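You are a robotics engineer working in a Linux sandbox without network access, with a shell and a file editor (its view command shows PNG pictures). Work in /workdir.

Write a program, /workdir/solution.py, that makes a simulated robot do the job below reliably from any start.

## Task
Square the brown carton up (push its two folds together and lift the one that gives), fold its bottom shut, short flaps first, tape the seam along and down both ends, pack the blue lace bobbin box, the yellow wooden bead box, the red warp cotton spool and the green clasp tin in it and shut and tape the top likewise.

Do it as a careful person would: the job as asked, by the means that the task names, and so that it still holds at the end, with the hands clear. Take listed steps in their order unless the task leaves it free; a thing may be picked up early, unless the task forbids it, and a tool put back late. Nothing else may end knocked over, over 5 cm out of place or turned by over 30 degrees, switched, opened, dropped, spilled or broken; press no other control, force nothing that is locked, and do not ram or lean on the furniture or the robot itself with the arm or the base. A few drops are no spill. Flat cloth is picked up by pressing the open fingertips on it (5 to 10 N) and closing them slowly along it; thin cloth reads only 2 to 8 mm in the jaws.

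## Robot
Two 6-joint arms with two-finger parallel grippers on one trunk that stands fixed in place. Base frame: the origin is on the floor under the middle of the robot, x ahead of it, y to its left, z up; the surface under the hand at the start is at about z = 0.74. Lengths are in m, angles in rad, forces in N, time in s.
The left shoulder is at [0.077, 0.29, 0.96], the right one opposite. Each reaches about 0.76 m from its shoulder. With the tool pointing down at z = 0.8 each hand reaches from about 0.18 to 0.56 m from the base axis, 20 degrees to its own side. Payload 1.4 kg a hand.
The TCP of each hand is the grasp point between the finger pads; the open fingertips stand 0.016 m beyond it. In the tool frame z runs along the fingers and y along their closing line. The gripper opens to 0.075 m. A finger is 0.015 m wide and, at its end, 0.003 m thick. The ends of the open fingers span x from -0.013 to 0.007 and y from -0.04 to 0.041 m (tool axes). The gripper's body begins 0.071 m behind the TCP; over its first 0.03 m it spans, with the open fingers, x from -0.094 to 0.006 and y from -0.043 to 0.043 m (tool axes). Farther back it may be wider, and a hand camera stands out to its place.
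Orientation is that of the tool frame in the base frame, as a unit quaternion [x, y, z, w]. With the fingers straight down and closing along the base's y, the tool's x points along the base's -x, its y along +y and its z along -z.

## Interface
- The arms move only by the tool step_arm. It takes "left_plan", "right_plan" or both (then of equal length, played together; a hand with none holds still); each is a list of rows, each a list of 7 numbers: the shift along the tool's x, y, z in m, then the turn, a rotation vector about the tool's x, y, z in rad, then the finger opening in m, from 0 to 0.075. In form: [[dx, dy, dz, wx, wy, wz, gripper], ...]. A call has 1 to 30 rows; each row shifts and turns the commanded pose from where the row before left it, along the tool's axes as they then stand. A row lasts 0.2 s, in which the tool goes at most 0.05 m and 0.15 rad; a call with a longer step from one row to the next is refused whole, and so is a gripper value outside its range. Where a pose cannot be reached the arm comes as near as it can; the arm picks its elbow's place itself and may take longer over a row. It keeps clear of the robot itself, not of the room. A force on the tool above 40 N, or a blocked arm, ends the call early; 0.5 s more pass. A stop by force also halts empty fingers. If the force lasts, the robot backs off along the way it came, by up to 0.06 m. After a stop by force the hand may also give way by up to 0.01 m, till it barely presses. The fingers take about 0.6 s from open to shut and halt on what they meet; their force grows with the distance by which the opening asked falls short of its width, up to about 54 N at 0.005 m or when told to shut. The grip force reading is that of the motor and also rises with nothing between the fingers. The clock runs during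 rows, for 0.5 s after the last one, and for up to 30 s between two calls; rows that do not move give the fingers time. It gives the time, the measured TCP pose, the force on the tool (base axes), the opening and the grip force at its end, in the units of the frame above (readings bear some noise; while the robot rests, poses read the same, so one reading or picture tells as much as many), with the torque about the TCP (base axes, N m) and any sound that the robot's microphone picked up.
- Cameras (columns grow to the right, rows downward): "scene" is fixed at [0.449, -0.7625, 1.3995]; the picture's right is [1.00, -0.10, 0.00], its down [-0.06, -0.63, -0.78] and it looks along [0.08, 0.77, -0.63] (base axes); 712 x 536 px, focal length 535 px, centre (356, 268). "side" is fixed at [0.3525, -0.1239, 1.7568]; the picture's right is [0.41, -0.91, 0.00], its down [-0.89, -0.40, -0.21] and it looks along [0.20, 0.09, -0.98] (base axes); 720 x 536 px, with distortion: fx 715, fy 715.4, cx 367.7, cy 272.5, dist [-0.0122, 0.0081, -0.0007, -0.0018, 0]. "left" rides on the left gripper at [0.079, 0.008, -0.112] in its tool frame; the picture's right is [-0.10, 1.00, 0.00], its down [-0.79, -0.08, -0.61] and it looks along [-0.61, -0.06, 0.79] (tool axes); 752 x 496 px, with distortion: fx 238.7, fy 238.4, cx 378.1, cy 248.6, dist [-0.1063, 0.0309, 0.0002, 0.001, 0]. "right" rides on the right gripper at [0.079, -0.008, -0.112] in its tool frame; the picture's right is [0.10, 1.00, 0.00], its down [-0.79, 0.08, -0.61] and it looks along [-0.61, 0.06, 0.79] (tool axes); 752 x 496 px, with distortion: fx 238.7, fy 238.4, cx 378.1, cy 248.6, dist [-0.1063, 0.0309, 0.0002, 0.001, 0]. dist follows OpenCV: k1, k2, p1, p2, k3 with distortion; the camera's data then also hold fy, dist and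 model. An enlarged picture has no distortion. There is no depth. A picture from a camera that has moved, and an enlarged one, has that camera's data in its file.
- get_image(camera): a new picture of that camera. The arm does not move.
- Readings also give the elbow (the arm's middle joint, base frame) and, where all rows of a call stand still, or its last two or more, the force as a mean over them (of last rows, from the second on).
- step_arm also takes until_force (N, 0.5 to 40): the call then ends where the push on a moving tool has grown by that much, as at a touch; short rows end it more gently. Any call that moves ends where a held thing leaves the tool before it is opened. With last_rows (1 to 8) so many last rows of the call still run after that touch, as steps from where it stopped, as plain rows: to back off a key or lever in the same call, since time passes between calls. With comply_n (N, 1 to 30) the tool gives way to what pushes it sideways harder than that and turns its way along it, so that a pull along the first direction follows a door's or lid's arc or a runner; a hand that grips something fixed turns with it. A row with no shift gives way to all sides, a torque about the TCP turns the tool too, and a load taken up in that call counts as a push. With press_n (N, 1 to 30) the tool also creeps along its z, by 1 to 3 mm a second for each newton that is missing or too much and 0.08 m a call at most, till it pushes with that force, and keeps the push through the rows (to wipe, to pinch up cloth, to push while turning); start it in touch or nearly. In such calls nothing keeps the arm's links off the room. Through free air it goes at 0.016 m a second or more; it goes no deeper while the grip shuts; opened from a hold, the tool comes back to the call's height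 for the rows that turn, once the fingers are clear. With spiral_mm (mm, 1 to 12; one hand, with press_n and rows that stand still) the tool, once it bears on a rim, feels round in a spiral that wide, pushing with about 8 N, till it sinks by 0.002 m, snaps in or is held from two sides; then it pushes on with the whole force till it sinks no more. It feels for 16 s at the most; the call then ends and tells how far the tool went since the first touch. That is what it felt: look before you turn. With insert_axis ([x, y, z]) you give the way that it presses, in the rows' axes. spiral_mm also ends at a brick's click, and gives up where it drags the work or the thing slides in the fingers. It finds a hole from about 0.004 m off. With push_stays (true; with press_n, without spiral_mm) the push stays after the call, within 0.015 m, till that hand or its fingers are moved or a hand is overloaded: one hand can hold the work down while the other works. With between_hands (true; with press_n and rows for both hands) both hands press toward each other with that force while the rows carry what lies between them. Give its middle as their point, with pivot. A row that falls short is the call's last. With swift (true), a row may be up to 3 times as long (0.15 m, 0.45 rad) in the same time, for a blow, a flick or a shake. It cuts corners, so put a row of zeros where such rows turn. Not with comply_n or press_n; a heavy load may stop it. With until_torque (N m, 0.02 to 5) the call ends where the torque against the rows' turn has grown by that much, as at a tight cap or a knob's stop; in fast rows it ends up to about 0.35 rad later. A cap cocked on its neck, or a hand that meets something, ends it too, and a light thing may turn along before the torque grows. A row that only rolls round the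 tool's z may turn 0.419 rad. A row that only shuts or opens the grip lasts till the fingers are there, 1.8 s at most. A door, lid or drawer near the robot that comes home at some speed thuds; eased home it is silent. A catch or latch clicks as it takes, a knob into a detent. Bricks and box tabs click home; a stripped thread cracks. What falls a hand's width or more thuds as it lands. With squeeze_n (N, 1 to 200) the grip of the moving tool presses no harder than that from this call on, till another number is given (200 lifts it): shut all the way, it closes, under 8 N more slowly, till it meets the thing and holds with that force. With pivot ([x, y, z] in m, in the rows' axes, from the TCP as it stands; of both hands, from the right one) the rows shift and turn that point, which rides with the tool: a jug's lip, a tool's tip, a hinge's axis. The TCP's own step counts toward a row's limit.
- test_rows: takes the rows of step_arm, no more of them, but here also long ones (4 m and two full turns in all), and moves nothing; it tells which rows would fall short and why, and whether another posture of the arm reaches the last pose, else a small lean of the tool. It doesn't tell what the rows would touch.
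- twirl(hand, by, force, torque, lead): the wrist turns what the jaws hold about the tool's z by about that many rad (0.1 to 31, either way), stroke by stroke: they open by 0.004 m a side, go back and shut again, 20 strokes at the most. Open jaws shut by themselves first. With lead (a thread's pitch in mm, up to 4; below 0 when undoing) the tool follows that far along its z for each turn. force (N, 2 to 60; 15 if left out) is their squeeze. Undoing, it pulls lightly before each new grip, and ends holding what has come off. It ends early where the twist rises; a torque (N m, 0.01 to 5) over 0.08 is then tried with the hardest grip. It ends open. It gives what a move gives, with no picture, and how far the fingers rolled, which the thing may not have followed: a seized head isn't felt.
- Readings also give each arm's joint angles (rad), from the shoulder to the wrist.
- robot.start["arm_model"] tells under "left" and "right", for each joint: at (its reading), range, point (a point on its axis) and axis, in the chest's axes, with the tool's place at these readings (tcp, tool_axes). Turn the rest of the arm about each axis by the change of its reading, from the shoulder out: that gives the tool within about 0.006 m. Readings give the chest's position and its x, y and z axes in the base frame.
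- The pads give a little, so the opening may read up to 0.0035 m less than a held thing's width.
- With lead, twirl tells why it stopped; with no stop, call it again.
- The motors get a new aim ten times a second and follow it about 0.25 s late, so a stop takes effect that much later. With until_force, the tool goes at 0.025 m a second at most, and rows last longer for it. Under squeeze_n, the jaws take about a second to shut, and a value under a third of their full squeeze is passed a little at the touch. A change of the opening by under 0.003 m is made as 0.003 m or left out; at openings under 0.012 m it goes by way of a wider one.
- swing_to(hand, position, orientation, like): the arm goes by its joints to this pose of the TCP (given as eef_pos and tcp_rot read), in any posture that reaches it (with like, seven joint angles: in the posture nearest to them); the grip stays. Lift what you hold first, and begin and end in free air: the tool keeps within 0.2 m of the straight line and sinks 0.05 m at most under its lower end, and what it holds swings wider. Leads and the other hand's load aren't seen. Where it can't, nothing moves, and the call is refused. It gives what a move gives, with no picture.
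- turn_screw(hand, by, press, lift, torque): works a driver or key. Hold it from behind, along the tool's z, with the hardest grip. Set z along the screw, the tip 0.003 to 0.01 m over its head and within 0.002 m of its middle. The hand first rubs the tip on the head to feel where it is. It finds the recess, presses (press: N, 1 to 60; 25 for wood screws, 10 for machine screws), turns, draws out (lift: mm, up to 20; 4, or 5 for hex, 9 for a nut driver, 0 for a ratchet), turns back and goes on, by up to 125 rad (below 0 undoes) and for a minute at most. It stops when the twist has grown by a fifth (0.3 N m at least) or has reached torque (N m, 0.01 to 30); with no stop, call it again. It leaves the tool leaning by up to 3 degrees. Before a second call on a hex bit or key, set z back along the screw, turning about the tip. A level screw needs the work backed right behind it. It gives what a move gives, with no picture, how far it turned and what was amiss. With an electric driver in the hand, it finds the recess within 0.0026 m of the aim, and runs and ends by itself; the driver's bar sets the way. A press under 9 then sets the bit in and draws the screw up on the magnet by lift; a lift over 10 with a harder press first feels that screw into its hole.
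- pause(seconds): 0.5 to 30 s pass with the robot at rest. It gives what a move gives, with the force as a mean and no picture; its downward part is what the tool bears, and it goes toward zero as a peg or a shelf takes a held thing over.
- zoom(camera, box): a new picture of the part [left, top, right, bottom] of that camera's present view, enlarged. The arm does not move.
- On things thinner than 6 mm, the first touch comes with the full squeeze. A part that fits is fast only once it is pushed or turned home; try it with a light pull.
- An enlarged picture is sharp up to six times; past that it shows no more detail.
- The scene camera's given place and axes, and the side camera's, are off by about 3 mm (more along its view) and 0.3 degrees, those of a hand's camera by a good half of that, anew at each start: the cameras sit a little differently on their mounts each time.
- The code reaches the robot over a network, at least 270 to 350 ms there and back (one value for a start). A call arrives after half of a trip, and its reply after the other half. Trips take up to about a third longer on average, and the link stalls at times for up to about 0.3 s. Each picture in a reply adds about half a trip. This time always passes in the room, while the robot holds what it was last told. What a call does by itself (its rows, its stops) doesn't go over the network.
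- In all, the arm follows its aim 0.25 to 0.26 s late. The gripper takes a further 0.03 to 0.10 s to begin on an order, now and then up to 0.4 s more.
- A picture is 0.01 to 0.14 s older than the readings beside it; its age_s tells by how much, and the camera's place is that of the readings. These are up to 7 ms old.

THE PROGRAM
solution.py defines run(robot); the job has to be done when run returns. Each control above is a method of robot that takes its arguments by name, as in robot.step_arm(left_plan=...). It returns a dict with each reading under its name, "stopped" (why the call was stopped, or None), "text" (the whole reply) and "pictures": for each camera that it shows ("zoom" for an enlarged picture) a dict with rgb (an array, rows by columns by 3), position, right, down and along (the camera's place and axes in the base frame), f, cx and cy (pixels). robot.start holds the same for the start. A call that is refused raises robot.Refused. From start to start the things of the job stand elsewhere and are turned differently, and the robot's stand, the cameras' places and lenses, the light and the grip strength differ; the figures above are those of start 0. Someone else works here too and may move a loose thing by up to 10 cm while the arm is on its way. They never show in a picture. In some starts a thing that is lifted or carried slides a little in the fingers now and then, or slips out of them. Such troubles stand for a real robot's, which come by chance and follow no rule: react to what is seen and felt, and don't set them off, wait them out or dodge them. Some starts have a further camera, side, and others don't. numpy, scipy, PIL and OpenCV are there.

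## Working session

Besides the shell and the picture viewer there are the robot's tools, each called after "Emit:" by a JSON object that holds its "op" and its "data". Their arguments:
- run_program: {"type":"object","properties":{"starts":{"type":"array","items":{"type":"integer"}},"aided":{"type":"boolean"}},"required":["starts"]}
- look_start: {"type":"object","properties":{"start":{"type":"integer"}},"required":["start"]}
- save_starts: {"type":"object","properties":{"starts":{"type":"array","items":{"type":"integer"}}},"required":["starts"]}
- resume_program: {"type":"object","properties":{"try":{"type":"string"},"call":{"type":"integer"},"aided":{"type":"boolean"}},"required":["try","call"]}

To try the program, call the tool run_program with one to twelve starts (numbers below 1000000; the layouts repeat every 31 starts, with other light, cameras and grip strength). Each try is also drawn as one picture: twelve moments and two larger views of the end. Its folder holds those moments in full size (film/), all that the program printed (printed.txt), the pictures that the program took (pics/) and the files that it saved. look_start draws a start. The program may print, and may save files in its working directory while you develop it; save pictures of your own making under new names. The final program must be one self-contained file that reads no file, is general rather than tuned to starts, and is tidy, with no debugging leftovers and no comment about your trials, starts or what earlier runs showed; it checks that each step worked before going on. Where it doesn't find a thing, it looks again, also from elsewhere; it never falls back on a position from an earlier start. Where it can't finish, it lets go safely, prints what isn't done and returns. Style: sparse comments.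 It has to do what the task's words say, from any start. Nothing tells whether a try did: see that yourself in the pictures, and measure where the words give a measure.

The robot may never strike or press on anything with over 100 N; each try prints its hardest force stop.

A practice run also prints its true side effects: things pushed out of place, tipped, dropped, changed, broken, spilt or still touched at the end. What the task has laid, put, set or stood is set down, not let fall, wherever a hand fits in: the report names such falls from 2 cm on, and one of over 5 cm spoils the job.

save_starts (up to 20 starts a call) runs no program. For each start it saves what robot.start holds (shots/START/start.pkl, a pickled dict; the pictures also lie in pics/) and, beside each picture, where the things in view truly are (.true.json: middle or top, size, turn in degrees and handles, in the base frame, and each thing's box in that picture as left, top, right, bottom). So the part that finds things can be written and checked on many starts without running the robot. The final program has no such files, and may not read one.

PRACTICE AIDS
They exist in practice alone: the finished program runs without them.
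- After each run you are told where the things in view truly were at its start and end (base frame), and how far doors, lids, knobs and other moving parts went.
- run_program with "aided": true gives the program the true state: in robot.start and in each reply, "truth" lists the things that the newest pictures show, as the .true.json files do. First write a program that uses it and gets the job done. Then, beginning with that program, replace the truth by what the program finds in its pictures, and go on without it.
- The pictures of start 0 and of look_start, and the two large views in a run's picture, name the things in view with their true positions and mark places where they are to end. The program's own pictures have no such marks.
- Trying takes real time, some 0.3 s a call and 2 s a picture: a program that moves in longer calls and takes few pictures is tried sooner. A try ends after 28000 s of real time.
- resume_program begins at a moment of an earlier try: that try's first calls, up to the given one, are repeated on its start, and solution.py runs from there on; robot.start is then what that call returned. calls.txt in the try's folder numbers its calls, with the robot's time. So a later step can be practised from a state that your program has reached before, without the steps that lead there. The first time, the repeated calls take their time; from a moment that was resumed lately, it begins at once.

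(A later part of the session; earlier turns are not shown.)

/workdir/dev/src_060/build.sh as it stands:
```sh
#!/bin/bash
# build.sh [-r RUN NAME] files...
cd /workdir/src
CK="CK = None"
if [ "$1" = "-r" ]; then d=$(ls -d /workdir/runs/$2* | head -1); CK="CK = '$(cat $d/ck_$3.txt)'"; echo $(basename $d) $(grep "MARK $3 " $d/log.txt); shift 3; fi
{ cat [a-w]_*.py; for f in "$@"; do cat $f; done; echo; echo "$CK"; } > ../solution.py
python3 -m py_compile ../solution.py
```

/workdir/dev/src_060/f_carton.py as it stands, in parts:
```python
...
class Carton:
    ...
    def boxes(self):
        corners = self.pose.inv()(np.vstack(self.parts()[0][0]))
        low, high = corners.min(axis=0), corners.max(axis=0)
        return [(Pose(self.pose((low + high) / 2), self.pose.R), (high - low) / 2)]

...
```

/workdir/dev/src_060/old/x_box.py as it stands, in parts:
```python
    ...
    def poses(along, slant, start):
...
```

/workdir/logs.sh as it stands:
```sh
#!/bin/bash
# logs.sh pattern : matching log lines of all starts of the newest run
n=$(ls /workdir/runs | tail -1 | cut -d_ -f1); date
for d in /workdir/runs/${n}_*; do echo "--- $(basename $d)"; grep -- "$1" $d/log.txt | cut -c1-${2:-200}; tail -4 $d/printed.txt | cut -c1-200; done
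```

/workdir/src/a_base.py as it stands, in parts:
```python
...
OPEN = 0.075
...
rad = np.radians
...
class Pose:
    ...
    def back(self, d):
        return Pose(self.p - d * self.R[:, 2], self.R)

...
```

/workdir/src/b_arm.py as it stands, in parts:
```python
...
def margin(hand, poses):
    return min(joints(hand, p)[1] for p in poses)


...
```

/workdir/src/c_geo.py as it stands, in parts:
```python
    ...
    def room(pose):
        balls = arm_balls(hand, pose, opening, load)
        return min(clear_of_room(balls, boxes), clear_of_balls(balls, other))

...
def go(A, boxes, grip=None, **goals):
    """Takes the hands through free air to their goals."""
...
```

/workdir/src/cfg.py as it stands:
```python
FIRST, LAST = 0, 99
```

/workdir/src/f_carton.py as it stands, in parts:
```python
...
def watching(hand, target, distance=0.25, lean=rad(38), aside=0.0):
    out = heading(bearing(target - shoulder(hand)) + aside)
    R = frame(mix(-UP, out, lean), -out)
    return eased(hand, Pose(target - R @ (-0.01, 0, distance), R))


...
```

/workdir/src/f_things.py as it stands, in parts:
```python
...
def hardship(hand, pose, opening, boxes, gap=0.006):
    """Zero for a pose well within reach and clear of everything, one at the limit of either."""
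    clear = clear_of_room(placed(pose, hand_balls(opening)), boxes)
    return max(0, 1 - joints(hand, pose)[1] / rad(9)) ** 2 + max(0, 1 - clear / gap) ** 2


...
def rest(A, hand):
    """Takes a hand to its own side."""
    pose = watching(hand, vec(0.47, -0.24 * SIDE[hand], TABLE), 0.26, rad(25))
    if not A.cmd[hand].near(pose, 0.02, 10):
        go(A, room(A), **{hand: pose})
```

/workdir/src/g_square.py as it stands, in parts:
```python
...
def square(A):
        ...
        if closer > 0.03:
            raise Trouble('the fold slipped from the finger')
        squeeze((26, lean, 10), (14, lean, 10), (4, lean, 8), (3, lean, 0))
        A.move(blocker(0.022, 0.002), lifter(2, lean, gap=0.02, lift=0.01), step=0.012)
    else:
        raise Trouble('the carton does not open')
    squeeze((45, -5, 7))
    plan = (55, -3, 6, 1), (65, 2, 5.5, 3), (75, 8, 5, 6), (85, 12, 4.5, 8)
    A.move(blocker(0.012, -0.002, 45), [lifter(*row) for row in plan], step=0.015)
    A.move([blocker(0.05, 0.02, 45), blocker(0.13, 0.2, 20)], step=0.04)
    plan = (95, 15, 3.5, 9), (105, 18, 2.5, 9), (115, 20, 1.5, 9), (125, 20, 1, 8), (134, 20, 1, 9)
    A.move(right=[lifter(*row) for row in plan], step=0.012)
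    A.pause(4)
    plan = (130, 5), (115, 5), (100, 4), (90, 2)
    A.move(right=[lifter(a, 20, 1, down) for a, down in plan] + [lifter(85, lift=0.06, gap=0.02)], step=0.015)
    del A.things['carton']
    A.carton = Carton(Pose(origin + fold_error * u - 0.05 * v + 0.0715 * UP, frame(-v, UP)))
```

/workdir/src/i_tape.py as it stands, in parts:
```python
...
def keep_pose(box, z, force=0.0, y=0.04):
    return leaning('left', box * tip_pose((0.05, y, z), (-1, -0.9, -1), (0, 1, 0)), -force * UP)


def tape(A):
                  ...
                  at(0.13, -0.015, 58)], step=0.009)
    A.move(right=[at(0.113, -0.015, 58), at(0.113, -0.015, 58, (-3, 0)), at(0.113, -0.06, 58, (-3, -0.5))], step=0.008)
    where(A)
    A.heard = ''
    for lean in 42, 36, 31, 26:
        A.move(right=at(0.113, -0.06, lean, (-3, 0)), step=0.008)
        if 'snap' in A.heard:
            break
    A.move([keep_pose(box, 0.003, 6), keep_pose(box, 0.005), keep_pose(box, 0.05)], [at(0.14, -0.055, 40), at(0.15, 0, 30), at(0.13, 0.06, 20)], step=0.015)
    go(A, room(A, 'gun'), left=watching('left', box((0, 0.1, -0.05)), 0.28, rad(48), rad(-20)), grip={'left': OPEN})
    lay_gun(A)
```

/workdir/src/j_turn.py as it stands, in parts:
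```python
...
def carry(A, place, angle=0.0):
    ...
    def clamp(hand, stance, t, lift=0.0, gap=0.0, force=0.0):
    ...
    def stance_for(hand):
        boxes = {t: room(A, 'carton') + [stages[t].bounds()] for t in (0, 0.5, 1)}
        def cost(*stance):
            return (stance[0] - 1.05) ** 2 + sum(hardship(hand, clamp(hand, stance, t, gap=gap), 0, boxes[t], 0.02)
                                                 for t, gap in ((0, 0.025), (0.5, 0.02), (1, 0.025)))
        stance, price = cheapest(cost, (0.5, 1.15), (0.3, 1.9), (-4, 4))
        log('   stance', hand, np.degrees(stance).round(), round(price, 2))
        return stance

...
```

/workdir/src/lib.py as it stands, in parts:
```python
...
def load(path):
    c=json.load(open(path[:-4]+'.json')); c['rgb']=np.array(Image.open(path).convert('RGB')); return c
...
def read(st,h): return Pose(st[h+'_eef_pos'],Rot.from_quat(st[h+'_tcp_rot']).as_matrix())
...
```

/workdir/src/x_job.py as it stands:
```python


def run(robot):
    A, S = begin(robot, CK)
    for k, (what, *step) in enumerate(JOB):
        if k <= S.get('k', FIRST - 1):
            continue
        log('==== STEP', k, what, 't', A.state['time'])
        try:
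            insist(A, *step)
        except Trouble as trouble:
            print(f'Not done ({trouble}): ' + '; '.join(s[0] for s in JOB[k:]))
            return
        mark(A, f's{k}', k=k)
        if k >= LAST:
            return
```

```bash
cd /workdir/src && python3 - <<'E'
def sub(f,a,b,n=1):
    s=open(f).read(); assert a in s,(f,a); open(f,'w').write(s.replace(a,b) if n==0 else s.replace(a,b,n))
sub('j_turn.py','''            return (stance[0] - 1.05) ** 2 + sum(hardship(hand, clamp(hand, stance, t, gap=gap), 0, boxes[t], 0.02)
                                                 for t, gap in ((0, 0.025), (0.5, 0.02), (1, 0.025)))
''','''            poses = {t: clamp(hand, stance, t, gap=0.02) for t in boxes}
            return (stance[0] - 1.05) ** 2 - 0.4 * margin(hand, poses.values()) + sum(hardship(hand, poses[t], 0, boxes[t], 0.02) for t in boxes)
''')
sub('j_turn.py',"(-4, 4))","(-2, 4.5))")
sub('i_tape.py',"keep_pose(box, 0.005), keep_pose(box, 0.05)], [at(0.14, -0.055, 40), at(0.15, 0, 30), at(0.13, 0.06, 20)], step=0.015)\n    go(A, room(A, 'gun'), left=watching('left', box((0, 0.1, -0.05)), 0.28, rad(48), rad(-20)), grip={'left': OPEN})\n",
 "keep_pose(box, 0.005), keep_pose(box, 0.05).back(0.05)],\n           [at(0.14, -0.055, 40), at(0.15, 0, 30), at(0.13, 0.06, 20)], step=0.015)\n    rest(A, 'left')\n")
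import pickle,numpy as np
L=pickle.load(open('/tmp/fake/low.pkl','rb'))
import collections
d=collections.defaultdict(list)
for n,b in L:
    if len(b): d[n].append(b)
for n,b in d.items():
    b=np.vstack(b)
    if n<150: print(n,'x',(b[:,0]-b[:,3]).min().round(2),(b[:,0]+b[:,3]).max().round(2),'ymax',(b[:,1]+b[:,3]).max().round(3))
E
./build.sh dev.py x_job.py cfg.py; python3 fake.py 28 | grep -v "plan\|   pack"
```

```text
19 x 0.39 0.42 ymax -0.014
20 x 0.39 0.48 ymax -0.014
21 x 0.45 0.47 ymax -0.066
26 x 0.43 0.49 ymax 0.058
27 x 0.43 0.49 ymax 0.058
29 x 0.43 0.49 ymax 0.054
30 x 0.43 0.49 ymax 0.043
31 x 0.43 0.49 ymax 0.048
32 x 0.43 0.53 ymax 0.125
33 x 0.43 0.53 ymax 0.144
38 x 0.3 0.34 ymax 0.195
39 x 0.3 0.34 ymax 0.187
97 x 0.45 0.5 ymax 0.153
98 x 0.45 0.49 ymax 0.208
102 x 0.44 0.48 ymax 0.159
103 x 0.44 0.48 ymax 0.212
106 x 0.44 0.53 ymax 0.197
107 x 0.44 0.53 ymax 0.189
108 x 0.46 0.53 ymax 0.146
109 x 0.42 0.5 ymax 0.113
110 x 0.39 0.4 ymax -0.011
117 x 0.39 0.44 ymax 0.298
118 x 0.38 0.46 ymax 0.302
119 x 0.4 0.44 ymax 0.284
124 x 0.39 0.43 ymax 0.086
125 x 0.39 0.42 ymax 0.08
144 x 0.54 0.54 ymax 0.148
145 x 0.53 0.62 ymax 0.165
146 x 0.56 0.59 ymax 0.157
==== STEP 0 find the things t 0.0
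==== STEP 1 make room t 24.549999999999997
==== STEP 2 square the carton up t 42.199999999999996
   !!MARGIN right 1.3 call 34 row 10 [ 40.  67.  37.  87. 102. -51.]
   !!MARGIN right 1.4 call 36 row 0 [ 40.  65.  39.  87. 103. -51.]
==== STEP 3 stand it bottom up t 87.45
   stance left [58. 81. 40.] -0.17
   stance right [ 59.  55. -32.] -0.08
==== STEP 4 fold the bottom's short flaps t 112.14999999999999
   !!route right 2 -0.006 [0.027 0.256]
==== STEP 5 fold the bottom's long flaps t 140.20000000000002
==== STEP 6 tape the bottom t 163.95000000000005
==== STEP 7 change ends t 249.00000000000003
==== STEP 8 turn the carton over t 249.00000000000003
   stance left [ 50.  80. 172.] -0.29
   stance right [  36.   33. -107.] 0.01
   stance left [ 61.  71. 124.] -0.17
   stance right [52. 60. 14.] -0.11
   stance left [ 61.  82. 173.] -0.13
   stance right [ 54.  59. -27.] -0.11
==== STEP 9 open the top t 311.2
   stance left [ 46.  65. 133.] -0.33
   stance right [  48.   65. -106.] -0.2
==== STEP 10 pack the blue lace bobbin box t 341.7
==== STEP 11 pack the yellow wooden bead box t 386.9499999999998
==== STEP 12 pack the red warp cotton spool t 433.79999999999967
==== STEP 13 pack the green clasp tin t 457.24999999999955
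==== STEP 14 fold the top's short flaps t 502.4999999999994
==== STEP 15 fold the top's long flaps t 536.4499999999994
==== STEP 16 tape the top t 560.1999999999992
==== STEP 17 put the tape gun back t 645.0499999999993
#267 t662 r [432 -421 837] e[0 0 -0|0 -0 -0] F[0 -0 0] o50.0 ['']
```

```bash
cd /workdir/src && sed -i 's/blocker(0.012, -0.002, 45)/blocker(0.012, -0.002, 36)/; s/blocker(0.05, 0.02, 45)/blocker(0.05, 0.03, 40)/' g_square.py && echo "FIRST, LAST = 0, 2" > cfg.py && ./build.sh dev.py x_job.py cfg.py; python3 fake.py 28 | grep -v "plan\|   pack"; python3 - <<'E'
import pickle,numpy as np
for n,b in pickle.load(open('/tmp/fake/low.pkl','rb'))[-12:]:
    if len(b): print(n,(b[:,1]+b[:,3]).max().round(3))
E
echo "FIRST, LAST = 0, 99" > cfg.py && ./build.sh dev.py x_job.py cfg.py
```

```text
==== STEP 0 find the things t 0.0
==== STEP 1 make room t 24.549999999999997
==== STEP 2 square the carton up t 42.199999999999996
   !!MARGIN right 1.3 call 34 row 10 [ 40.  67.  37.  87. 102. -51.]
   !!MARGIN right 1.4 call 36 row 0 [ 40.  65.  39.  87. 103. -51.]
#36 t87 r [452 -208 950] e[0 0 0|0 0 0] F[0 -0 0] o45.0 ['']
32 0.116
32 0.116
32 0.116
32 0.116
32 0.116
33 0.071
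33 0.074
```

Emit:
{"op": "run_program", "data": {"starts": [25,28,6,16], "aided": true}}

```text
start 25: the program ran to its end; ended at 376 s after 217 calls; force stops 0; side effects: none; picture: runs/061_start25/film.png
truly, at the start (base frame, m): brown carton middle [0.405, -0.062, 0.741], turned -79.0 degrees; blue lace bobbin box middle [0.415, 0.271, 0.754], turned 134.0 degrees; brown carton inside top [0.361, -0.07, 0.813], turned -79.0 degrees; yellow wooden bead box middle [0.578, 0.128, 0.758], turned -104.0 degrees; red warp cotton spool middle [0.393, 0.162, 0.761], turned -52.0 degrees; green clasp tin middle [0.563, 0.233, 0.757], turned -91.0 degrees; brown carton front bottom flap middle [0.321, -0.078, 0.741], turned to 0.0 degrees (shut 90.0, open 0.0); brown carton left bottom flap middle [0.318, -0.047, 0.747], turned to 0.0 degrees (shut 90.0, open 0.0); brown carton back bottom flap middle [0.347, -0.215, 0.75], turned to 0.0 degrees (shut 90.0, open 0.0); brown carton left wall middle [0.399, -0.032, 0.747], turned to 2.0 degrees (shut 90.0, open 0.0); brown carton back wall middle [0.431, -0.199, 0.75], turned to 178.0 degrees (shut 90.0, open 0.0); brown carton right bottom flap middle [0.356, -0.244, 0.744], turned to -0.0 degrees (shut 90.0, open 0.0); brown carton right wall middle [0.437, -0.229, 0.744], turned to 2.0 degrees (shut 90.0, open 0.0); brown carton left top flap middle [0.479, -0.016, 0.747], turned to 0.0 degrees (shut 90.0, open 0.0); brown carton front top flap middle [0.488, -0.045, 0.741], turned to 0.0 degrees (shut 90.0, open 0.0); brown carton back top flap middle [0.515, -0.183, 0.75], turned to 0.0 degrees (shut 90.0, open 0.0)
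truly, at the end (base frame, m): brown carton middle [0.425, -0.06, 0.741], turned -87.0 degrees; blue lace bobbin box middle [0.415, 0.271, 0.754], turned 134.0 degrees; yellow wooden bead box middle [0.578, 0.128, 0.758], turned -104.0 degrees; red warp cotton spool middle [0.393, 0.162, 0.761], turned -52.0 degrees; green clasp tin middle [0.563, 0.233, 0.757], turned -91.0 degrees; brown carton back bottom flap middle [0.343, -0.131, 0.868], turned to 0.1 degrees (shut 90.0, open 0.0); brown carton back wall middle [0.429, -0.127, 0.868], turned to 118.6 degrees (shut 90.0, open 0.0); brown carton right bottom flap middle [0.35, -0.199, 0.804], turned to 0.2 degrees (shut 90.0, open 0.0); brown carton left wall middle [0.422, 0.008, 0.805], turned to 61.4 degrees (shut 90.0, open 0.0); brown carton left top flap middle [0.504, 0.012, 0.805], turned to 0.0 degrees (shut 90.0, open 0.0); brown carton left bottom flap middle [0.34, 0.004, 0.805], turned to 0.0 degrees (shut 90.0, open 0.0); brown carton right wall middle [0.432, -0.195, 0.804], turned to 61.4 degrees (shut 90.0, open 0.0); brown carton back top flap middle [0.514, -0.123, 0.868], turned to 0.1 degrees (shut 90.0, open 0.0); brown carton front bottom flap middle [0.34, -0.064, 0.742], turned to 0.8 degrees (shut 90.0, open 0.0); brown carton right top flap middle [0.514, -0.191, 0.804], turned to -0.0 degrees (shut 90.0, open 0.0); brown carton front top flap middle [0.511, -0.056, 0.742], turned to 1.0 degrees (shut 90.0, open 0.0)
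truly, parts that move: brown carton front bottom flap turns from 90 (shut) to 0 (open) degrees: 0 at the start, 0 to 0.8 on the way, 0.8 at the end; brown carton left bottom flap turns from 90 (shut) to 0 (open) degrees: 0 at the start, 0 to 0 on the way, 0 at the end; brown carton back bottom flap turns from 90 (shut) to 0 (open) degrees: 0 at the start, 0 to 0.1 on the way, 0.1 at the end; brown carton left wall turns from 90 (shut) to 0 (open) degrees: 2 at the start, 2 to 135 on the way, 61.4 at the end; brown carton back wall turns from 90 (shut) to 0 (open) degrees: 178 at the start, 45 to 178 on the way, 118.6 at the end; brown carton right bottom flap turns from 90 (shut) to 0 (open) degrees: -0 at the start, -0 to 0.2 on the way, 0.2 at the end; brown carton right wall turns from 90 (shut) to 0 (open) degrees: 2 at the start, 2 to 135 on the way, 61.4 at the end; brown carton left top flap turns from 90 (shut) to 0 (open) degrees: 0 at the start, 0 to 0 on the way, 0 at the end
Setback: the carton is not seen clearly
Setback: the carton is not seen clearly
Setback: the carton is not seen clearly
Setback: the carton is not seen clearly
Not done (the carton is not seen clearly): stand it bottom up; fold the bottom's short flaps; fold the bottom's long flaps; tape the bottom; change ends; turn the carton over; open the top; pack the blue lace bobbin box; pack the yellow wooden bead box; pack the red warp cotton spool; pack the green clasp tin; fold the top's short flaps; fold the top's long flaps; tape the top; put the tape gun back

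start 28: the program ran to its end; ended at 455 s after 252 calls; force stops 0; side effects: none; picture: runs/061_start28/film.png
truly, at the start (base frame, m): blue lace bobbin box middle [0.377, 0.17, 0.754], turned -75.0 degrees; brown carton inside top [0.447, -0.054, 0.813], turned -80.0 degrees; yellow wooden bead box middle [0.61, 0.326, 0.758], turned -130.0 degrees; red warp cotton spool middle [0.459, 0.118, 0.761], turned 93.0 degrees; green clasp tin middle [0.378, 0.304, 0.757], turned 79.0 degrees; brown carton front bottom flap middle [0.407, -0.061, 0.741], turned to 0.0 degrees (shut 90.0, open 0.0); brown carton left bottom flap middle [0.405, -0.03, 0.747], turned to 0.0 degrees (shut 90.0, open 0.0); brown carton back bottom flap middle [0.43, -0.198, 0.75], turned to 0.0 degrees (shut 90.0, open 0.0); brown carton left wall middle [0.486, -0.017, 0.747], turned to 2.0 degrees (shut 90.0, open 0.0); brown carton back wall middle [0.515, -0.184, 0.75], turned to 178.0 degrees (shut 90.0, open 0.0); brown carton left top flap middle [0.567, -0.003, 0.747], turned to 0.0 degrees (shut 90.0, open 0.0); brown carton front top flap middle [0.575, -0.032, 0.741], turned to 0.0 degrees (shut 90.0, open 0.0); brown carton back top flap middle [0.599, -0.17, 0.75], turned to 0.0 degrees (shut 90.0, open 0.0); red tape gun middle [0.512, -0.419, 0.769], turned -11.0 degrees
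truly, at the end (base frame, m): brown carton middle [0.411, -0.04, 0.741], turned -89.0 degrees; blue lace bobbin box middle [0.377, 0.184, 0.754], turned -77.0 degrees; brown carton inside top [0.366, -0.04, 0.813], turned -89.0 degrees; yellow wooden bead box middle [0.61, 0.326, 0.758], turned -130.0 degrees; red warp cotton spool middle [0.456, 0.154, 0.761], turned 103.0 degrees; green clasp tin middle [0.378, 0.304, 0.757], turned 79.0 degrees; brown carton back bottom flap middle [0.326, -0.109, 0.867], turned to 0.0 degrees (shut 90.0, open 0.0); brown carton back wall middle [0.412, -0.107, 0.867], turned to 118.9 degrees (shut 90.0, open 0.0); brown carton left wall middle [0.409, 0.028, 0.805], turned to 61.1 degrees (shut 90.0, open 0.0); brown carton left top flap middle [0.491, 0.03, 0.805], turned to 0.0 degrees (shut 90.0, open 0.0); brown carton right bottom flap middle [0.331, -0.176, 0.804], turned to 0.3 degrees (shut 90.0, open 0.0); brown carton left bottom flap middle [0.327, 0.026, 0.805], turned to 0.0 degrees (shut 90.0, open 0.0); brown carton back top flap middle [0.497, -0.105, 0.867], turned to 0.0 degrees (shut 90.0, open 0.0); brown carton right wall middle [0.413, -0.175, 0.804], turned to 61.1 degrees (shut 90.0, open 0.0); brown carton front bottom flap middle [0.325, -0.041, 0.742], turned to 0.6 degrees (shut 90.0, open 0.0); brown carton right top flap middle [0.495, -0.173, 0.804], turned to -0.0 degrees (shut 90.0, open 0.0)
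truly, parts that move: brown carton front bottom flap turns from 90 (shut) to 0 (open) degrees: 0 at the start, 0 to 0.7 on the way, 0.6 at the end; brown carton left bottom flap turns from 90 (shut) to 0 (open) degrees: 0 at the start, 0 to 0 on the way, 0 at the end; brown carton back bottom flap turns from 90 (shut) to 0 (open) degrees: 0 at the start, 0 to 0 on the way, 0 at the end; brown carton left wall turns from 90 (shut) to 0 (open) degrees: 2 at the start, 2 to 135 on the way, 61.1 at the end; brown carton back wall turns from 90 (shut) to 0 (open) degrees: 178 at the start, 45 to 178 on the way, 118.9 at the end; brown carton left top flap turns from 90 (shut) to 0 (open) degrees: 0 at the start, 0 to 0 on the way, 0 at the end; brown carton front top flap turns from 90 (shut) to 0 (open) degrees: 0 at the start, 0 to 2.3 on the way, 1.3 at the end; brown carton back top flap turns from 90 (shut) to 0 (open) degrees: 0 at the start, 0 to 0 on the way, 0 at the end
Setback: the carton is not seen clearly
Setback: the carton is not seen clearly
Setback: the carton is not seen clearly
Setback: the carton is not seen clearly
Not done (the carton is not seen clearly): stand it bottom up; fold the bottom's short flaps; fold the bottom's long flaps; tape the bottom; change ends; turn the carton over; open the top; pack the blue lace bobbin box; pack the yellow wooden bead box; pack the red warp cotton spool; pack the green clasp tin; fold the top's short flaps; fold the top's long flaps; tape the top; put the tape gun back

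start 6: the program ran to its end; ended at 502 s after 273 calls; force stops 0; side effects: none; picture: runs/061_start6/film.png
truly, at the start (base frame, m): blue lace bobbin box middle [0.372, 0.214, 0.754], turned 80.0 degrees; brown carton inside top [0.4, -0.05, 0.813], turned -90.0 degrees; yellow wooden bead box middle [0.634, 0.239, 0.758], turned 33.0 degrees; red warp cotton spool middle [0.583, 0.091, 0.761], turned 24.0 degrees; green clasp tin middle [0.465, 0.113, 0.757], turned -9.0 degrees; brown carton back bottom flap middle [0.359, -0.19, 0.75], turned to 0.0 degrees (shut 90.0, open 0.0); brown carton front bottom flap middle [0.36, -0.05, 0.741], turned to 0.0 degrees (shut 90.0, open 0.0); brown carton left bottom flap middle [0.363, -0.02, 0.747], turned to 0.0 degrees (shut 90.0, open 0.0); brown carton right bottom flap middle [0.363, -0.22, 0.744], turned to -0.0 degrees (shut 90.0, open 0.0); brown carton back wall middle [0.445, -0.19, 0.75], turned to 178.0 degrees (shut 90.0, open 0.0); brown carton left wall middle [0.445, -0.02, 0.747], turned to 2.0 degrees (shut 90.0, open 0.0); brown carton right wall middle [0.445, -0.22, 0.744], turned to 2.0 degrees (shut 90.0, open 0.0); brown carton back top flap middle [0.53, -0.19, 0.75], turned to 0.0 degrees (shut 90.0, open 0.0); brown carton front top flap middle [0.53, -0.05, 0.741], turned to 0.0 degrees (shut 90.0, open 0.0); brown carton left top flap middle [0.527, -0.02, 0.747], turned to 0.0 degrees (shut 90.0, open 0.0); brown carton right top flap middle [0.527, -0.22, 0.744], turned to -0.0 degrees (shut 90.0, open 0.0)
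truly, at the end (base frame, m): brown carton middle [0.435, -0.053, 0.741], turned -93.0 degrees; blue lace bobbin box middle [0.366, 0.172, 0.754], turned 79.0 degrees; brown carton inside top [0.391, -0.051, 0.813], turned -93.0 degrees; yellow wooden bead box middle [0.634, 0.239, 0.758], turned 33.0 degrees; red warp cotton spool middle [0.468, 0.248, 0.761], turned 25.0 degrees; green clasp tin middle [0.465, 0.114, 0.758], turned -9.0 degrees; brown carton back bottom flap middle [0.346, -0.117, 0.866], turned to 0.1 degrees (shut 90.0, open 0.0); brown carton back wall middle [0.432, -0.122, 0.866], turned to 119.7 degrees (shut 90.0, open 0.0); brown carton left wall middle [0.439, 0.014, 0.805], turned to 60.3 degrees (shut 90.0, open 0.0); brown carton left bottom flap middle [0.357, 0.018, 0.805], turned to -0.0 degrees (shut 90.0, open 0.0); brown carton right bottom flap middle [0.346, -0.184, 0.803], turned to 0.3 degrees (shut 90.0, open 0.0); brown carton left top flap middle [0.521, 0.009, 0.805], turned to 0.0 degrees (shut 90.0, open 0.0); brown carton right wall middle [0.428, -0.189, 0.803], turned to 60.3 degrees (shut 90.0, open 0.0); brown carton back top flap middle [0.517, -0.127, 0.866], turned to 0.1 degrees (shut 90.0, open 0.0); brown carton front bottom flap middle [0.35, -0.048, 0.742], turned to 0.6 degrees (shut 90.0, open 0.0); brown carton right top flap middle [0.51, -0.193, 0.803], turned to -0.0 degrees (shut 90.0, open 0.0)
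truly, parts that move: brown carton back bottom flap turns from 90 (shut) to 0 (open) degrees: 0 at the start, 0 to 0.1 on the way, 0.1 at the end; brown carton front bottom flap turns from 90 (shut) to 0 (open) degrees: 0 at the start, 0 to 0.8 on the way, 0.6 at the end; brown carton left bottom flap turns from 90 (shut) to 0 (open) degrees: 0 at the start, 0 to 0 on the way, -0 at the end; brown carton right bottom flap turns from 90 (shut) to 0 (open) degrees: -0 at the start, -0 to 0.3 on the way, 0.3 at the end; brown carton back wall turns from 90 (shut) to 0 (open) degrees: 178 at the start, 45 to 178 on the way, 119.7 at the end; brown carton left wall turns from 90 (shut) to 0 (open) degrees: 2 at the start, 2 to 135 on the way, 60.3 at the end; brown carton right wall turns from 90 (shut) to 0 (open) degrees: 2 at the start, 2 to 135 on the way, 60.3 at the end; brown carton back top flap turns from 90 (shut) to 0 (open) degrees: 0 at the start, 0 to 0.1 on the way, 0.1 at the end
Setback: the carton does not turn over
Setback: the carton is not seen clearly
Setback: the carton is not seen clearly
Setback: the carton is not seen clearly
Not done (the carton is not seen clearly): stand it bottom up; fold the bottom's short flaps; fold the bottom's long flaps; tape the bottom; change ends; turn the carton over; open the top; pack the blue lace bobbin box; pack the yellow wooden bead box; pack the red warp cotton spool; pack the green clasp tin; fold the top's short flaps; fold the top's long flaps; tape the top; put the tape gun back

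start 16: the program ran to its end; ended at 471 s after 289 calls; force stops 0; side effects: none; picture: runs/061_start16/film.png
truly, at the start (base frame, m): blue lace bobbin box middle [0.455, 0.167, 0.754], turned -130.0 degrees; brown carton inside top [0.469, -0.103, 0.813], turned -94.0 degrees; yellow wooden bead box middle [0.603, 0.169, 0.758], turned -123.0 degrees; red warp cotton spool middle [0.616, 0.296, 0.761], turned 109.0 degrees; green clasp tin middle [0.603, 0.075, 0.757], turned -155.0 degrees; brown carton front bottom flap middle [0.429, -0.1, 0.741], turned to 0.0 degrees (shut 90.0, open 0.0); brown carton left bottom flap middle [0.434, -0.07, 0.747], turned to 0.0 degrees (shut 90.0, open 0.0); brown carton back bottom flap middle [0.419, -0.239, 0.75], turned to 0.0 degrees (shut 90.0, open 0.0); brown carton right bottom flap middle [0.42, -0.269, 0.744], turned to -0.0 degrees (shut 90.0, open 0.0); brown carton left wall middle [0.516, -0.076, 0.747], turned to 2.0 degrees (shut 90.0, open 0.0); brown carton back wall middle [0.504, -0.245, 0.75], turned to 178.0 degrees (shut 90.0, open 0.0); brown carton right wall middle [0.502, -0.276, 0.744], turned to 2.0 degrees (shut 90.0, open 0.0); brown carton left top flap middle [0.598, -0.082, 0.747], turned to 0.0 degrees (shut 90.0, open 0.0); brown carton front top flap middle [0.599, -0.112, 0.741], turned to 0.0 degrees (shut 90.0, open 0.0); brown carton back top flap middle [0.589, -0.252, 0.75], turned to 0.0 degrees (shut 90.0, open 0.0); brown carton right top flap middle [0.583, -0.281, 0.744], turned to -0.0 degrees (shut 90.0, open 0.0)
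truly, at the end (base frame, m): brown carton middle [0.441, -0.074, 0.741], turned -88.0 degrees; blue lace bobbin box middle [0.455, 0.17, 0.754], turned -131.0 degrees; yellow wooden bead box middle [0.603, 0.169, 0.758], turned -123.0 degrees; red warp cotton spool middle [0.616, 0.296, 0.761], turned 109.0 degrees; green clasp tin middle [0.467, 0.287, 0.758], turned -128.0 degrees; brown carton back bottom flap middle [0.358, -0.127, 0.876], turned to 0.0 degrees (shut 90.0, open 0.0); brown carton back wall middle [0.443, -0.124, 0.876], turned to 110.9 degrees (shut 90.0, open 0.0); brown carton right bottom flap middle [0.364, -0.204, 0.808], turned to 0.1 degrees (shut 90.0, open 0.0); brown carton left wall middle [0.438, 0.002, 0.809], turned to 69.1 degrees (shut 90.0, open 0.0); brown carton left bottom flap middle [0.356, -0.001, 0.809], turned to 0.0 degrees (shut 90.0, open 0.0); brown carton left top flap middle [0.52, 0.006, 0.809], turned to 0.0 degrees (shut 90.0, open 0.0); brown carton right wall middle [0.446, -0.2, 0.808], turned to 69.1 degrees (shut 90.0, open 0.0); brown carton back top flap middle [0.528, -0.12, 0.876], turned to 0.0 degrees (shut 90.0, open 0.0); brown carton front bottom flap middle [0.356, -0.078, 0.742], turned to 1.0 degrees (shut 90.0, open 0.0); brown carton right top flap middle [0.528, -0.197, 0.808], turned to -0.0 degrees (shut 90.0, open 0.0); brown carton front top flap middle [0.526, -0.071, 0.742], turned to 1.0 degrees (shut 90.0, open 0.0)
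truly, parts that move: brown carton front bottom flap turns from 90 (shut) to 0 (open) degrees: 0 at the start, 0 to 1.1 on the way, 1 at the end; brown carton left bottom flap turns from 90 (shut) to 0 (open) degrees: 0 at the start, 0 to 0 on the way, 0 at the end; brown carton back bottom flap turns from 90 (shut) to 0 (open) degrees: 0 at the start, 0 to 0 on the way, 0 at the end; brown carton right bottom flap turns from 90 (shut) to 0 (open) degrees: -0 at the start, -0 to 0.2 on the way, 0.1 at the end; brown carton left wall turns from 90 (shut) to 0 (open) degrees: 2 at the start, 2 to 135 on the way, 69.1 at the end; brown carton back wall turns from 90 (shut) to 0 (open) degrees: 178 at the start, 45 to 178 on the way, 110.9 at the end; brown carton right wall turns from 90 (shut) to 0 (open) degrees: 2 at the start, 2 to 135 on the way, 69.1 at the end; brown carton left top flap turns from 90 (shut) to 0 (open) degrees: 0 at the start, 0 to 0 on the way, 0 at the end
Setback: the carton is not seen clearly
Setback: the carton is not seen clearly
Setback: the carton is not seen clearly
Setback: the carton is not seen clearly
Not done (the carton is not seen clearly): stand it bottom up; fold the bottom's short flaps; fold the bottom's long flaps; tape the bottom; change ends; turn the carton over; open the top; pack the blue lace bobbin box; pack the yellow wooden bead box; pack the red warp cotton spool; pack the green clasp tin; fold the top's short flaps; fold the top's long flaps; tape the top; put the tape gun back
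```

```bash
cd /workdir; ./logs.sh 'STEP\|!!SET' 120
```

```text
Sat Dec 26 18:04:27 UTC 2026
--- 061_start16
==== STEP 0 find the things t 0.0
==== STEP 1 make room t 49.9
==== STEP 2 square the carton up t 103.1
==== STEP 3 stand it bottom up t 199.4
!!SETBACK upend the carton is not seen clearly
!!SETBACK upend the carton is not seen clearly
!!SETBACK upend the carton is not seen clearly
!!SETBACK upend the carton is not seen clearly
Setback: the carton is not seen clearly
Setback: the carton is not seen clearly
Setback: the carton is not seen clearly
Not done (the carton is not seen clearly): stand it bottom up; fold the bottom's short flaps; fold the bottom's long flaps; tape the bottom; change ends; turn the carton over; open the top; pack the b
--- 061_start25
==== STEP 0 find the things t 0.0
==== STEP 1 make room t 44.6
==== STEP 2 square the carton up t 64.8
==== STEP 3 stand it bottom up t 128.0
!!SETBACK upend the carton is not seen clearly
!!SETBACK upend the carton is not seen clearly
!!SETBACK upend the carton is not seen clearly
!!SETBACK upend the carton is not seen clearly
Setback: the carton is not seen clearly
Setback: the carton is not seen clearly
Setback: the carton is not seen clearly
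Not done (the carton is not seen clearly): stand it bottom up; fold the bottom's short flaps; fold the bottom's long flaps; tape the bottom; change ends; turn the carton over; open the top; pack the b
--- 061_start28
==== STEP 0 find the things t 0.0
==== STEP 1 make room t 42.2
==== STEP 2 square the carton up t 62.1
==== STEP 3 stand it bottom up t 121.2
!!SETBACK upend the carton is not seen clearly
!!SETBACK upend the carton is not seen clearly
!!SETBACK upend the carton is not seen clearly
!!SETBACK upend the carton is not seen clearly
Setback: the carton is not seen clearly
Setback: the carton is not seen clearly
Setback: the carton is not seen clearly
Not done (the carton is not seen clearly): stand it bottom up; fold the bottom's short flaps; fold the bottom's long flaps; tape the bottom; change ends; turn the carton over; open the top; pack the b
--- 061_start6
==== STEP 0 find the things t 0.0
==== STEP 1 make room t 41.8
==== STEP 2 square the carton up t 82.8
==== STEP 3 stand it bottom up t 141.1
!!SETBACK upend the carton does not turn over
!!SETBACK upend the carton is not seen clearly
!!SETBACK upend the carton is not seen clearly
!!SETBACK upend the carton is not seen clearly
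Setback: the carton is not seen clearly
Setback: the carton is not seen clearly
Setback: the carton is not seen clearly
Not done (the carton is not seen clearly): stand it bottom up; fold the bottom's short flaps; fold the bottom's long flaps; tape the bottom; change ends; turn the carton over; open the top; pack the b
```

```bash
cd /workdir; sed -n '/STEP 1/,/SETBACK/p' runs/061_start25/log.txt | cut -c1-190 | head -90
```

```text
==== STEP 1 make room t 44.6
#21 t49 r [449 -481 837] e[1 1 -0|0 -0 -0] F[-6 2 -1] o50.0 
   spot gun [ 0.5235 -0.4533  0.1412] [ 0.5255 -0.4552  0.1548] 0.51 67 ([0.522, -0.455, 0.769], 8.0, 0)
#23 t51 r [451 -483 799] e[0 1 2|0 -0 -0] F[-1 -0 1] o50.0 
#24 t53 r [451 -486 762] e[1 -1 1|0 0 -0] F[-2 1 1] o50.0 
#25 t54 r [451 -486 762] e[1 -1 1|0 0 0] F[-4 3 1] o22.0 
#26 t57 r [401 -609 786] e[-2 -3 -4|-1 1 -0] F[-4 2 -4] o22.0 
#27 t58 r [403 -610 773] e[-0 -4 -1|-1 1 -0] F[-2 2 -2] o22.0 
#28 t60 r [404 -607 762] e[1 -1 1|-0 -0 -0] F[-4 2 1] o22.0 
#29 t62 r [405 -607 761] e[1 -1 0|-0 -0 -0] F[1 -1 2] o49.7 
#30 t63 r [404 -605 833] e[1 1 -4|-0 0 0] F[-1 1 -1] o49.7 
   spot gun [ 0.43   -0.53    1.0123] [ 0.4306 -0.5334  1.0112] 0.51 68 ([0.429, -0.533, 0.769], 57.0, 0)
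#32 t65 r [405 -604 833] e[2 1 -4|-0 0 0] F[-0 0 -2] o49.7 
== MARK s1 call 32
==== STEP 2 square the carton up t 64.8
#33 t68 l [346 71 919] e[-0 -0 -1|0 1 1] F[2 -2 -0] o74.9 
#33 t68 r [283 -219 929] e[-2 0 -2|-0 0 0] F[1 -0 2] o74.9 
   spot carton [ 0.4197 -0.1303  0.1845] [ 0.4206 -0.1305  0.1879] 0.54 442 None
#38 t73 l [411 -34 817] e[1 -2 3|-1 -0 -0] F[-4 4 -0] o0.0 
#38 t73 r [424 -224 816] e[-1 1 1|0 -0 0] F[-3 0 -1] o0.0 
   spot carton [ 0.4206 -0.1305  0.1879] [ 0.4204 -0.1296  0.1803] 0.51 340 None
#43 t76 l [408 -33 770] e[-2 -1 4|-0 0 -0] F[-0 0 5] o0.0 
#43 t76 r [424 -225 769] e[-0 1 2|0 0 0] F[-1 1 2] o0.0 
#44 t80 l [458 -77 772] e[-2 2 9|0 -0 -0] F[-5 6 4] o0.0 
#44 t80 r [441 -269 766] e[-4 7 1|2 1 -1] F[-2 3 7] o0.0 
#45 t82 l [451 -69 826] e[-1 2 2|0 -0 0] F[-1 0 -2] o0.0 
#45 t82 r [440 -266 820] e[-1 -1 -4|0 -0 0] F[2 -0 -2] o0.0 
#48 t86 l [378 35 917] e[1 3 -3|0 0 0] F[2 -2 0] o74.9 
#48 t86 r [306 -243 931] e[1 -1 -0|-0 0 -0] F[2 -0 1] o74.9 
   spot carton [ 0.45   -0.17    0.0524] [ 0.4523 -0.1734  0.0193] 0.77 584 None
#53 t92 l [449 18 807] e[0 -1 2|-0 -0 -0] F[-6 2 2] o0.0 
#53 t92 r [456 -369 806] e[0 1 0|0 -0 -0] F[-5 1 1] o45.0 
   spot carton [ 0.4523 -0.1734  0.0193] [ 0.4513 -0.1729  0.0168] 0.77 397 None
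#58 t96 l [448 19 765] e[-1 -0 2|-0 0 -0] F[-4 0 2] o0.0 
#58 t96 r [457 -368 765] e[1 1 1|0 0 -0] F[-1 0 2] o45.0 
#59 t97 l [447 18 758] e[-2 -1 5|-1 0 -0] F[-4 2 6] o0.0 
#59 t97 r [457 -368 755] e[1 1 2|0 0 -0] F[-0 1 6] o45.0 
#60 t98 l [446 17 757] e[-3 -2 9|-1 1 -0] F[-4 6 12] o0.0 
#60 t98 r [457 -369 754] e[1 1 5|-0 0 -0] F[-3 2 13] o44.6 
   longer left 0.002727284034220104
#61 t100 r [457 -369 753] e[0 0 9|-0 0 -0] F[-6 3 22] o44.6 
   longer right -0.002111399079734122
#62 t101 l [447 16 756] e[-2 -3 4|-1 1 -0] F[3 1 6] o0.0 
#62 t101 r [457 -371 758] e[1 -1 2|-1 -0 -0] F[-1 2 3] o45.0 
#63 t104 r [455 -343 759] e[0 -23 3|-6 -0 -0] F[3 -9 -1] o45.0 
#64 t106 l [446 13 757] e[-4 24 -9|6 1 0] F[-5 16 8] o0.0 
#64 t106 r [455 -338 758] e[3 -55 0|-16 -1 -1] F[3 -18 5] o45.0 
#65 t110 l [445 19 757] e[-5 18 -2|4 1 -0] F[4 8 7] o0.0 
#65 t110 r [456 -312 832] e[2 -29 2|-8 -1 -0] F[-1 -10 3] o45.0 
   closer -0.015346130954497696 0.009508401479318196
#66 t112 l [445 19 757] e[-5 13 0|3 1 -0] F[3 6 9] o0.0 
#66 t112 r [456 -299 851] e[1 -18 4|-5 -1 0] F[0 -7 2] o45.0 
#67 t114 l [445 23 756] e[-3 2 4|0 1 0] F[2 3 5] o0.0 
#67 t114 r [453 -213 895] e[1 -19 14|-6 -2 1] F[-1 -4 14] o44.6 
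#68 t116 l [446 134 957] e[-0 -1 1|-0 0 0] F[-4 0 -2] o0.0 
#69 t119 r [450 -104 856] e[1 -13 13|-4 -1 1] F[-3 -5 9] o44.6 
#71 t128 r [455 -236 952] e[2 -2 1|-0 -0 -0] F[5 1 2] o45.0 
== MARK s2 call 71
==== STEP 3 stand it bottom up t 128.0
#72 t131 l [359 108 990] e[-0 2 -2|0 1 1] F[3 0 2] o74.9 
#72 t131 r [321 -186 1002] e[0 -2 -0|-0 0 0] F[2 0 2] o74.9 
   carton [ 0.4516 -0.0907  0.0088] [  1. -90.   1.  -1.  -1.  -2.  -1.  -2.  -1.  -1.  -1.] 0.63 [('left', 105, 180), ('right', 110, 162), ('scene', 146, 254), ('side', 97, 126)]
   TRUE  [ 0.4495 -0.0915  0.813 ] 0 bb=0 bt=0 bw=90 fb=0 ft=0 lb=0 lt=0 lw=90 rb=0 rt=0 rw=90
   stance left [59. 76. 60.] -0.17
   stance right [ 57.  55. -27.] -0.08
#77 t140 l [444 64 812] e[1 -2 -2|0 -0 -0] F[-0 0 1] o0.0 
#77 t140 r [444 -248 810] e[-0 -1 -1|-0 -0 -0] F[-1 1 2] o0.0 
   carton [ 0.4505 -0.0921  0.0081] [  0. -90.   0.  -1.  -1.  -4.  -1.  -2.  -1.  -2.  -0.] 0.74 [('left', 143, 161), ('right', 102, 113), ('scene', 132, 239), ('side', 121, 153)]
#82 t145 l [439 27 815] e[5 5 -6|1 -0 2] F[-2 8 -3] o0.0 
#82 t145 r [440 -209 811] e[7 -5 -2|-1 -1 -2] F[0 -7 0] o0.0 
#83 t151 l [446 12 895] e[2 -3 25|-7 1 0] F[-1 -2 10] o0.0 
#83 t151 r [442 -214 875] e[-1 -1 3|0 -0 -0] F[-4 2 1] o0.0 
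#84 t154 l [447 49 898] e[2 -7 35|-8 4 2] F[-1 -2 14] o0.0 
#84 t154 r [443 -257 866] e[1 -0 1|0 -0 -0] F[-3 2 2] o0.0 
#85 t161 l [353 97 1041] e[-1 -0 1|-0 0 0] F[3 -0 2] o74.5 
#85 t161 r [308 -194 1050] e[-1 0 -1|0 0 -0] F[2 0 3] o74.9 
   carton [ 0.4619 -0.1221  0.0019] [ 0.  0. -1. -2. -1. -2. -1.  0. -1. -1. -1.] 0.07 [('left', 5, 163), ('right', 4, 157), ('scene', 39, 216), ('side', 0, 132)]
   carton [ 0.4112 -0.0502  0.0571] [  3. -90.   0.  -1.  -2.  -4.  -1.  -2.  -2.  -3.  -1.] 0.52 [('left', 56, 128), ('right', 111, 172), ('scene', 124, 241), ('side', 71, 146)]
   carton [ 0.3603 -0.0921 -0.6577] [-38.   0.   2.  -2.  -3.  -4.  -1.  -3.  -1.  -1.  -1.] 0.04 [('left', 2, 145), ('right', 17, 151), ('scene', 6, 192), ('side', 0, 122)]
   carton [ 0.3522 -0.0928 -0.5783] [-33.   0.   3.  -2.  -3.  -4.  -1.  -3.  -2.  -1.  -2.] 0.04 [('left', 3, 144), ('right', 14, 154), ('scene', 6, 191), ('side', 0, 125)]
   carton [ 0.4106 -0.0498  0.0562] [  3. -90.   0.  -1.  -2.  -3.  -1.  -2.  -2.  -3.  -1.] 0.52 [('left', 55, 127), ('right', 111, 171), ('scene', 124, 242), ('side', 72, 145)]
   carton [ 0.4107 -0.0499  0.056 ] [  3. -90.   0.  -1.  -2.  -4.  -1.  -2.  -3.  -3.  -1.] 0.52 [('left', 55, 127), ('right', 111, 172), ('scene', 124, 241), ('side', 72, 145)]
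#90 t168 l [279 46 1039] e[-0 3 -1|0 0 -0] F[1 -0 -1] o74.5 
#90 t168 r [361 -241 1052] e[0 0 1|-0 -0 -0] F[-3 1 -3] o74.9 
   carton [ 0.4614 -0.1004  0.0339] [ 2.  0.  0. -3. -1. -3. -1.  0. -1. -1. -1.] 0.07 [('left', 0, 169), ('right', 0, 159), ('scene', 44, 215), ('side', 0, 135), ('left', 2, 153), ('right',
   carton [ 0.411  -0.0498  0.058 ] [  3. -90.   0.  -2.  -3.  -4.  -1.  -2.  -3.  -3.  -1.] 0.55 [('left', 56, 127), ('right', 112, 175), ('scene', 123, 241), ('side', 72, 146), ('left', 61
   carton [ 0.4203 -0.064  -0.708 ] [-41.   0.  -4.  -4.  -2.  -7.  -2.   0.  -1.   0.  -1.] 0.13 [('left', 6, 166), ('right', 15, 144), ('scene', 55, 205), ('side', 11, 143), ('left', 2, 15
   carton [ 0.421  -0.0645 -0.6995] [-40.   0.  -5.  -5.  -3.  -7.  -3.   1.  -1.   1.  -0.] 0.13 [('left', 6, 170), ('right', 15, 145), ('scene', 58, 205), ('side', 11, 144), ('left', 2, 16
   carton [ 0.4106 -0.0495  0.0575] [  3. -90.   0.  -2.  -3.  -3.  -1.  -2.  -3.  -3.  -1.] 0.56 [('left', 55, 126), ('right', 111, 174), ('scene', 124, 241), ('side', 78, 145), ('left', 64
   carton [ 0.4107 -0.0496  0.0576] [  3. -90.   0.  -2.  -3.  -4.  -1.  -2.  -3.  -3.  -1.] 0.56 [('left', 55, 126), ('right', 111, 175), ('scene', 124, 241), ('side', 76, 145), ('left', 64
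```

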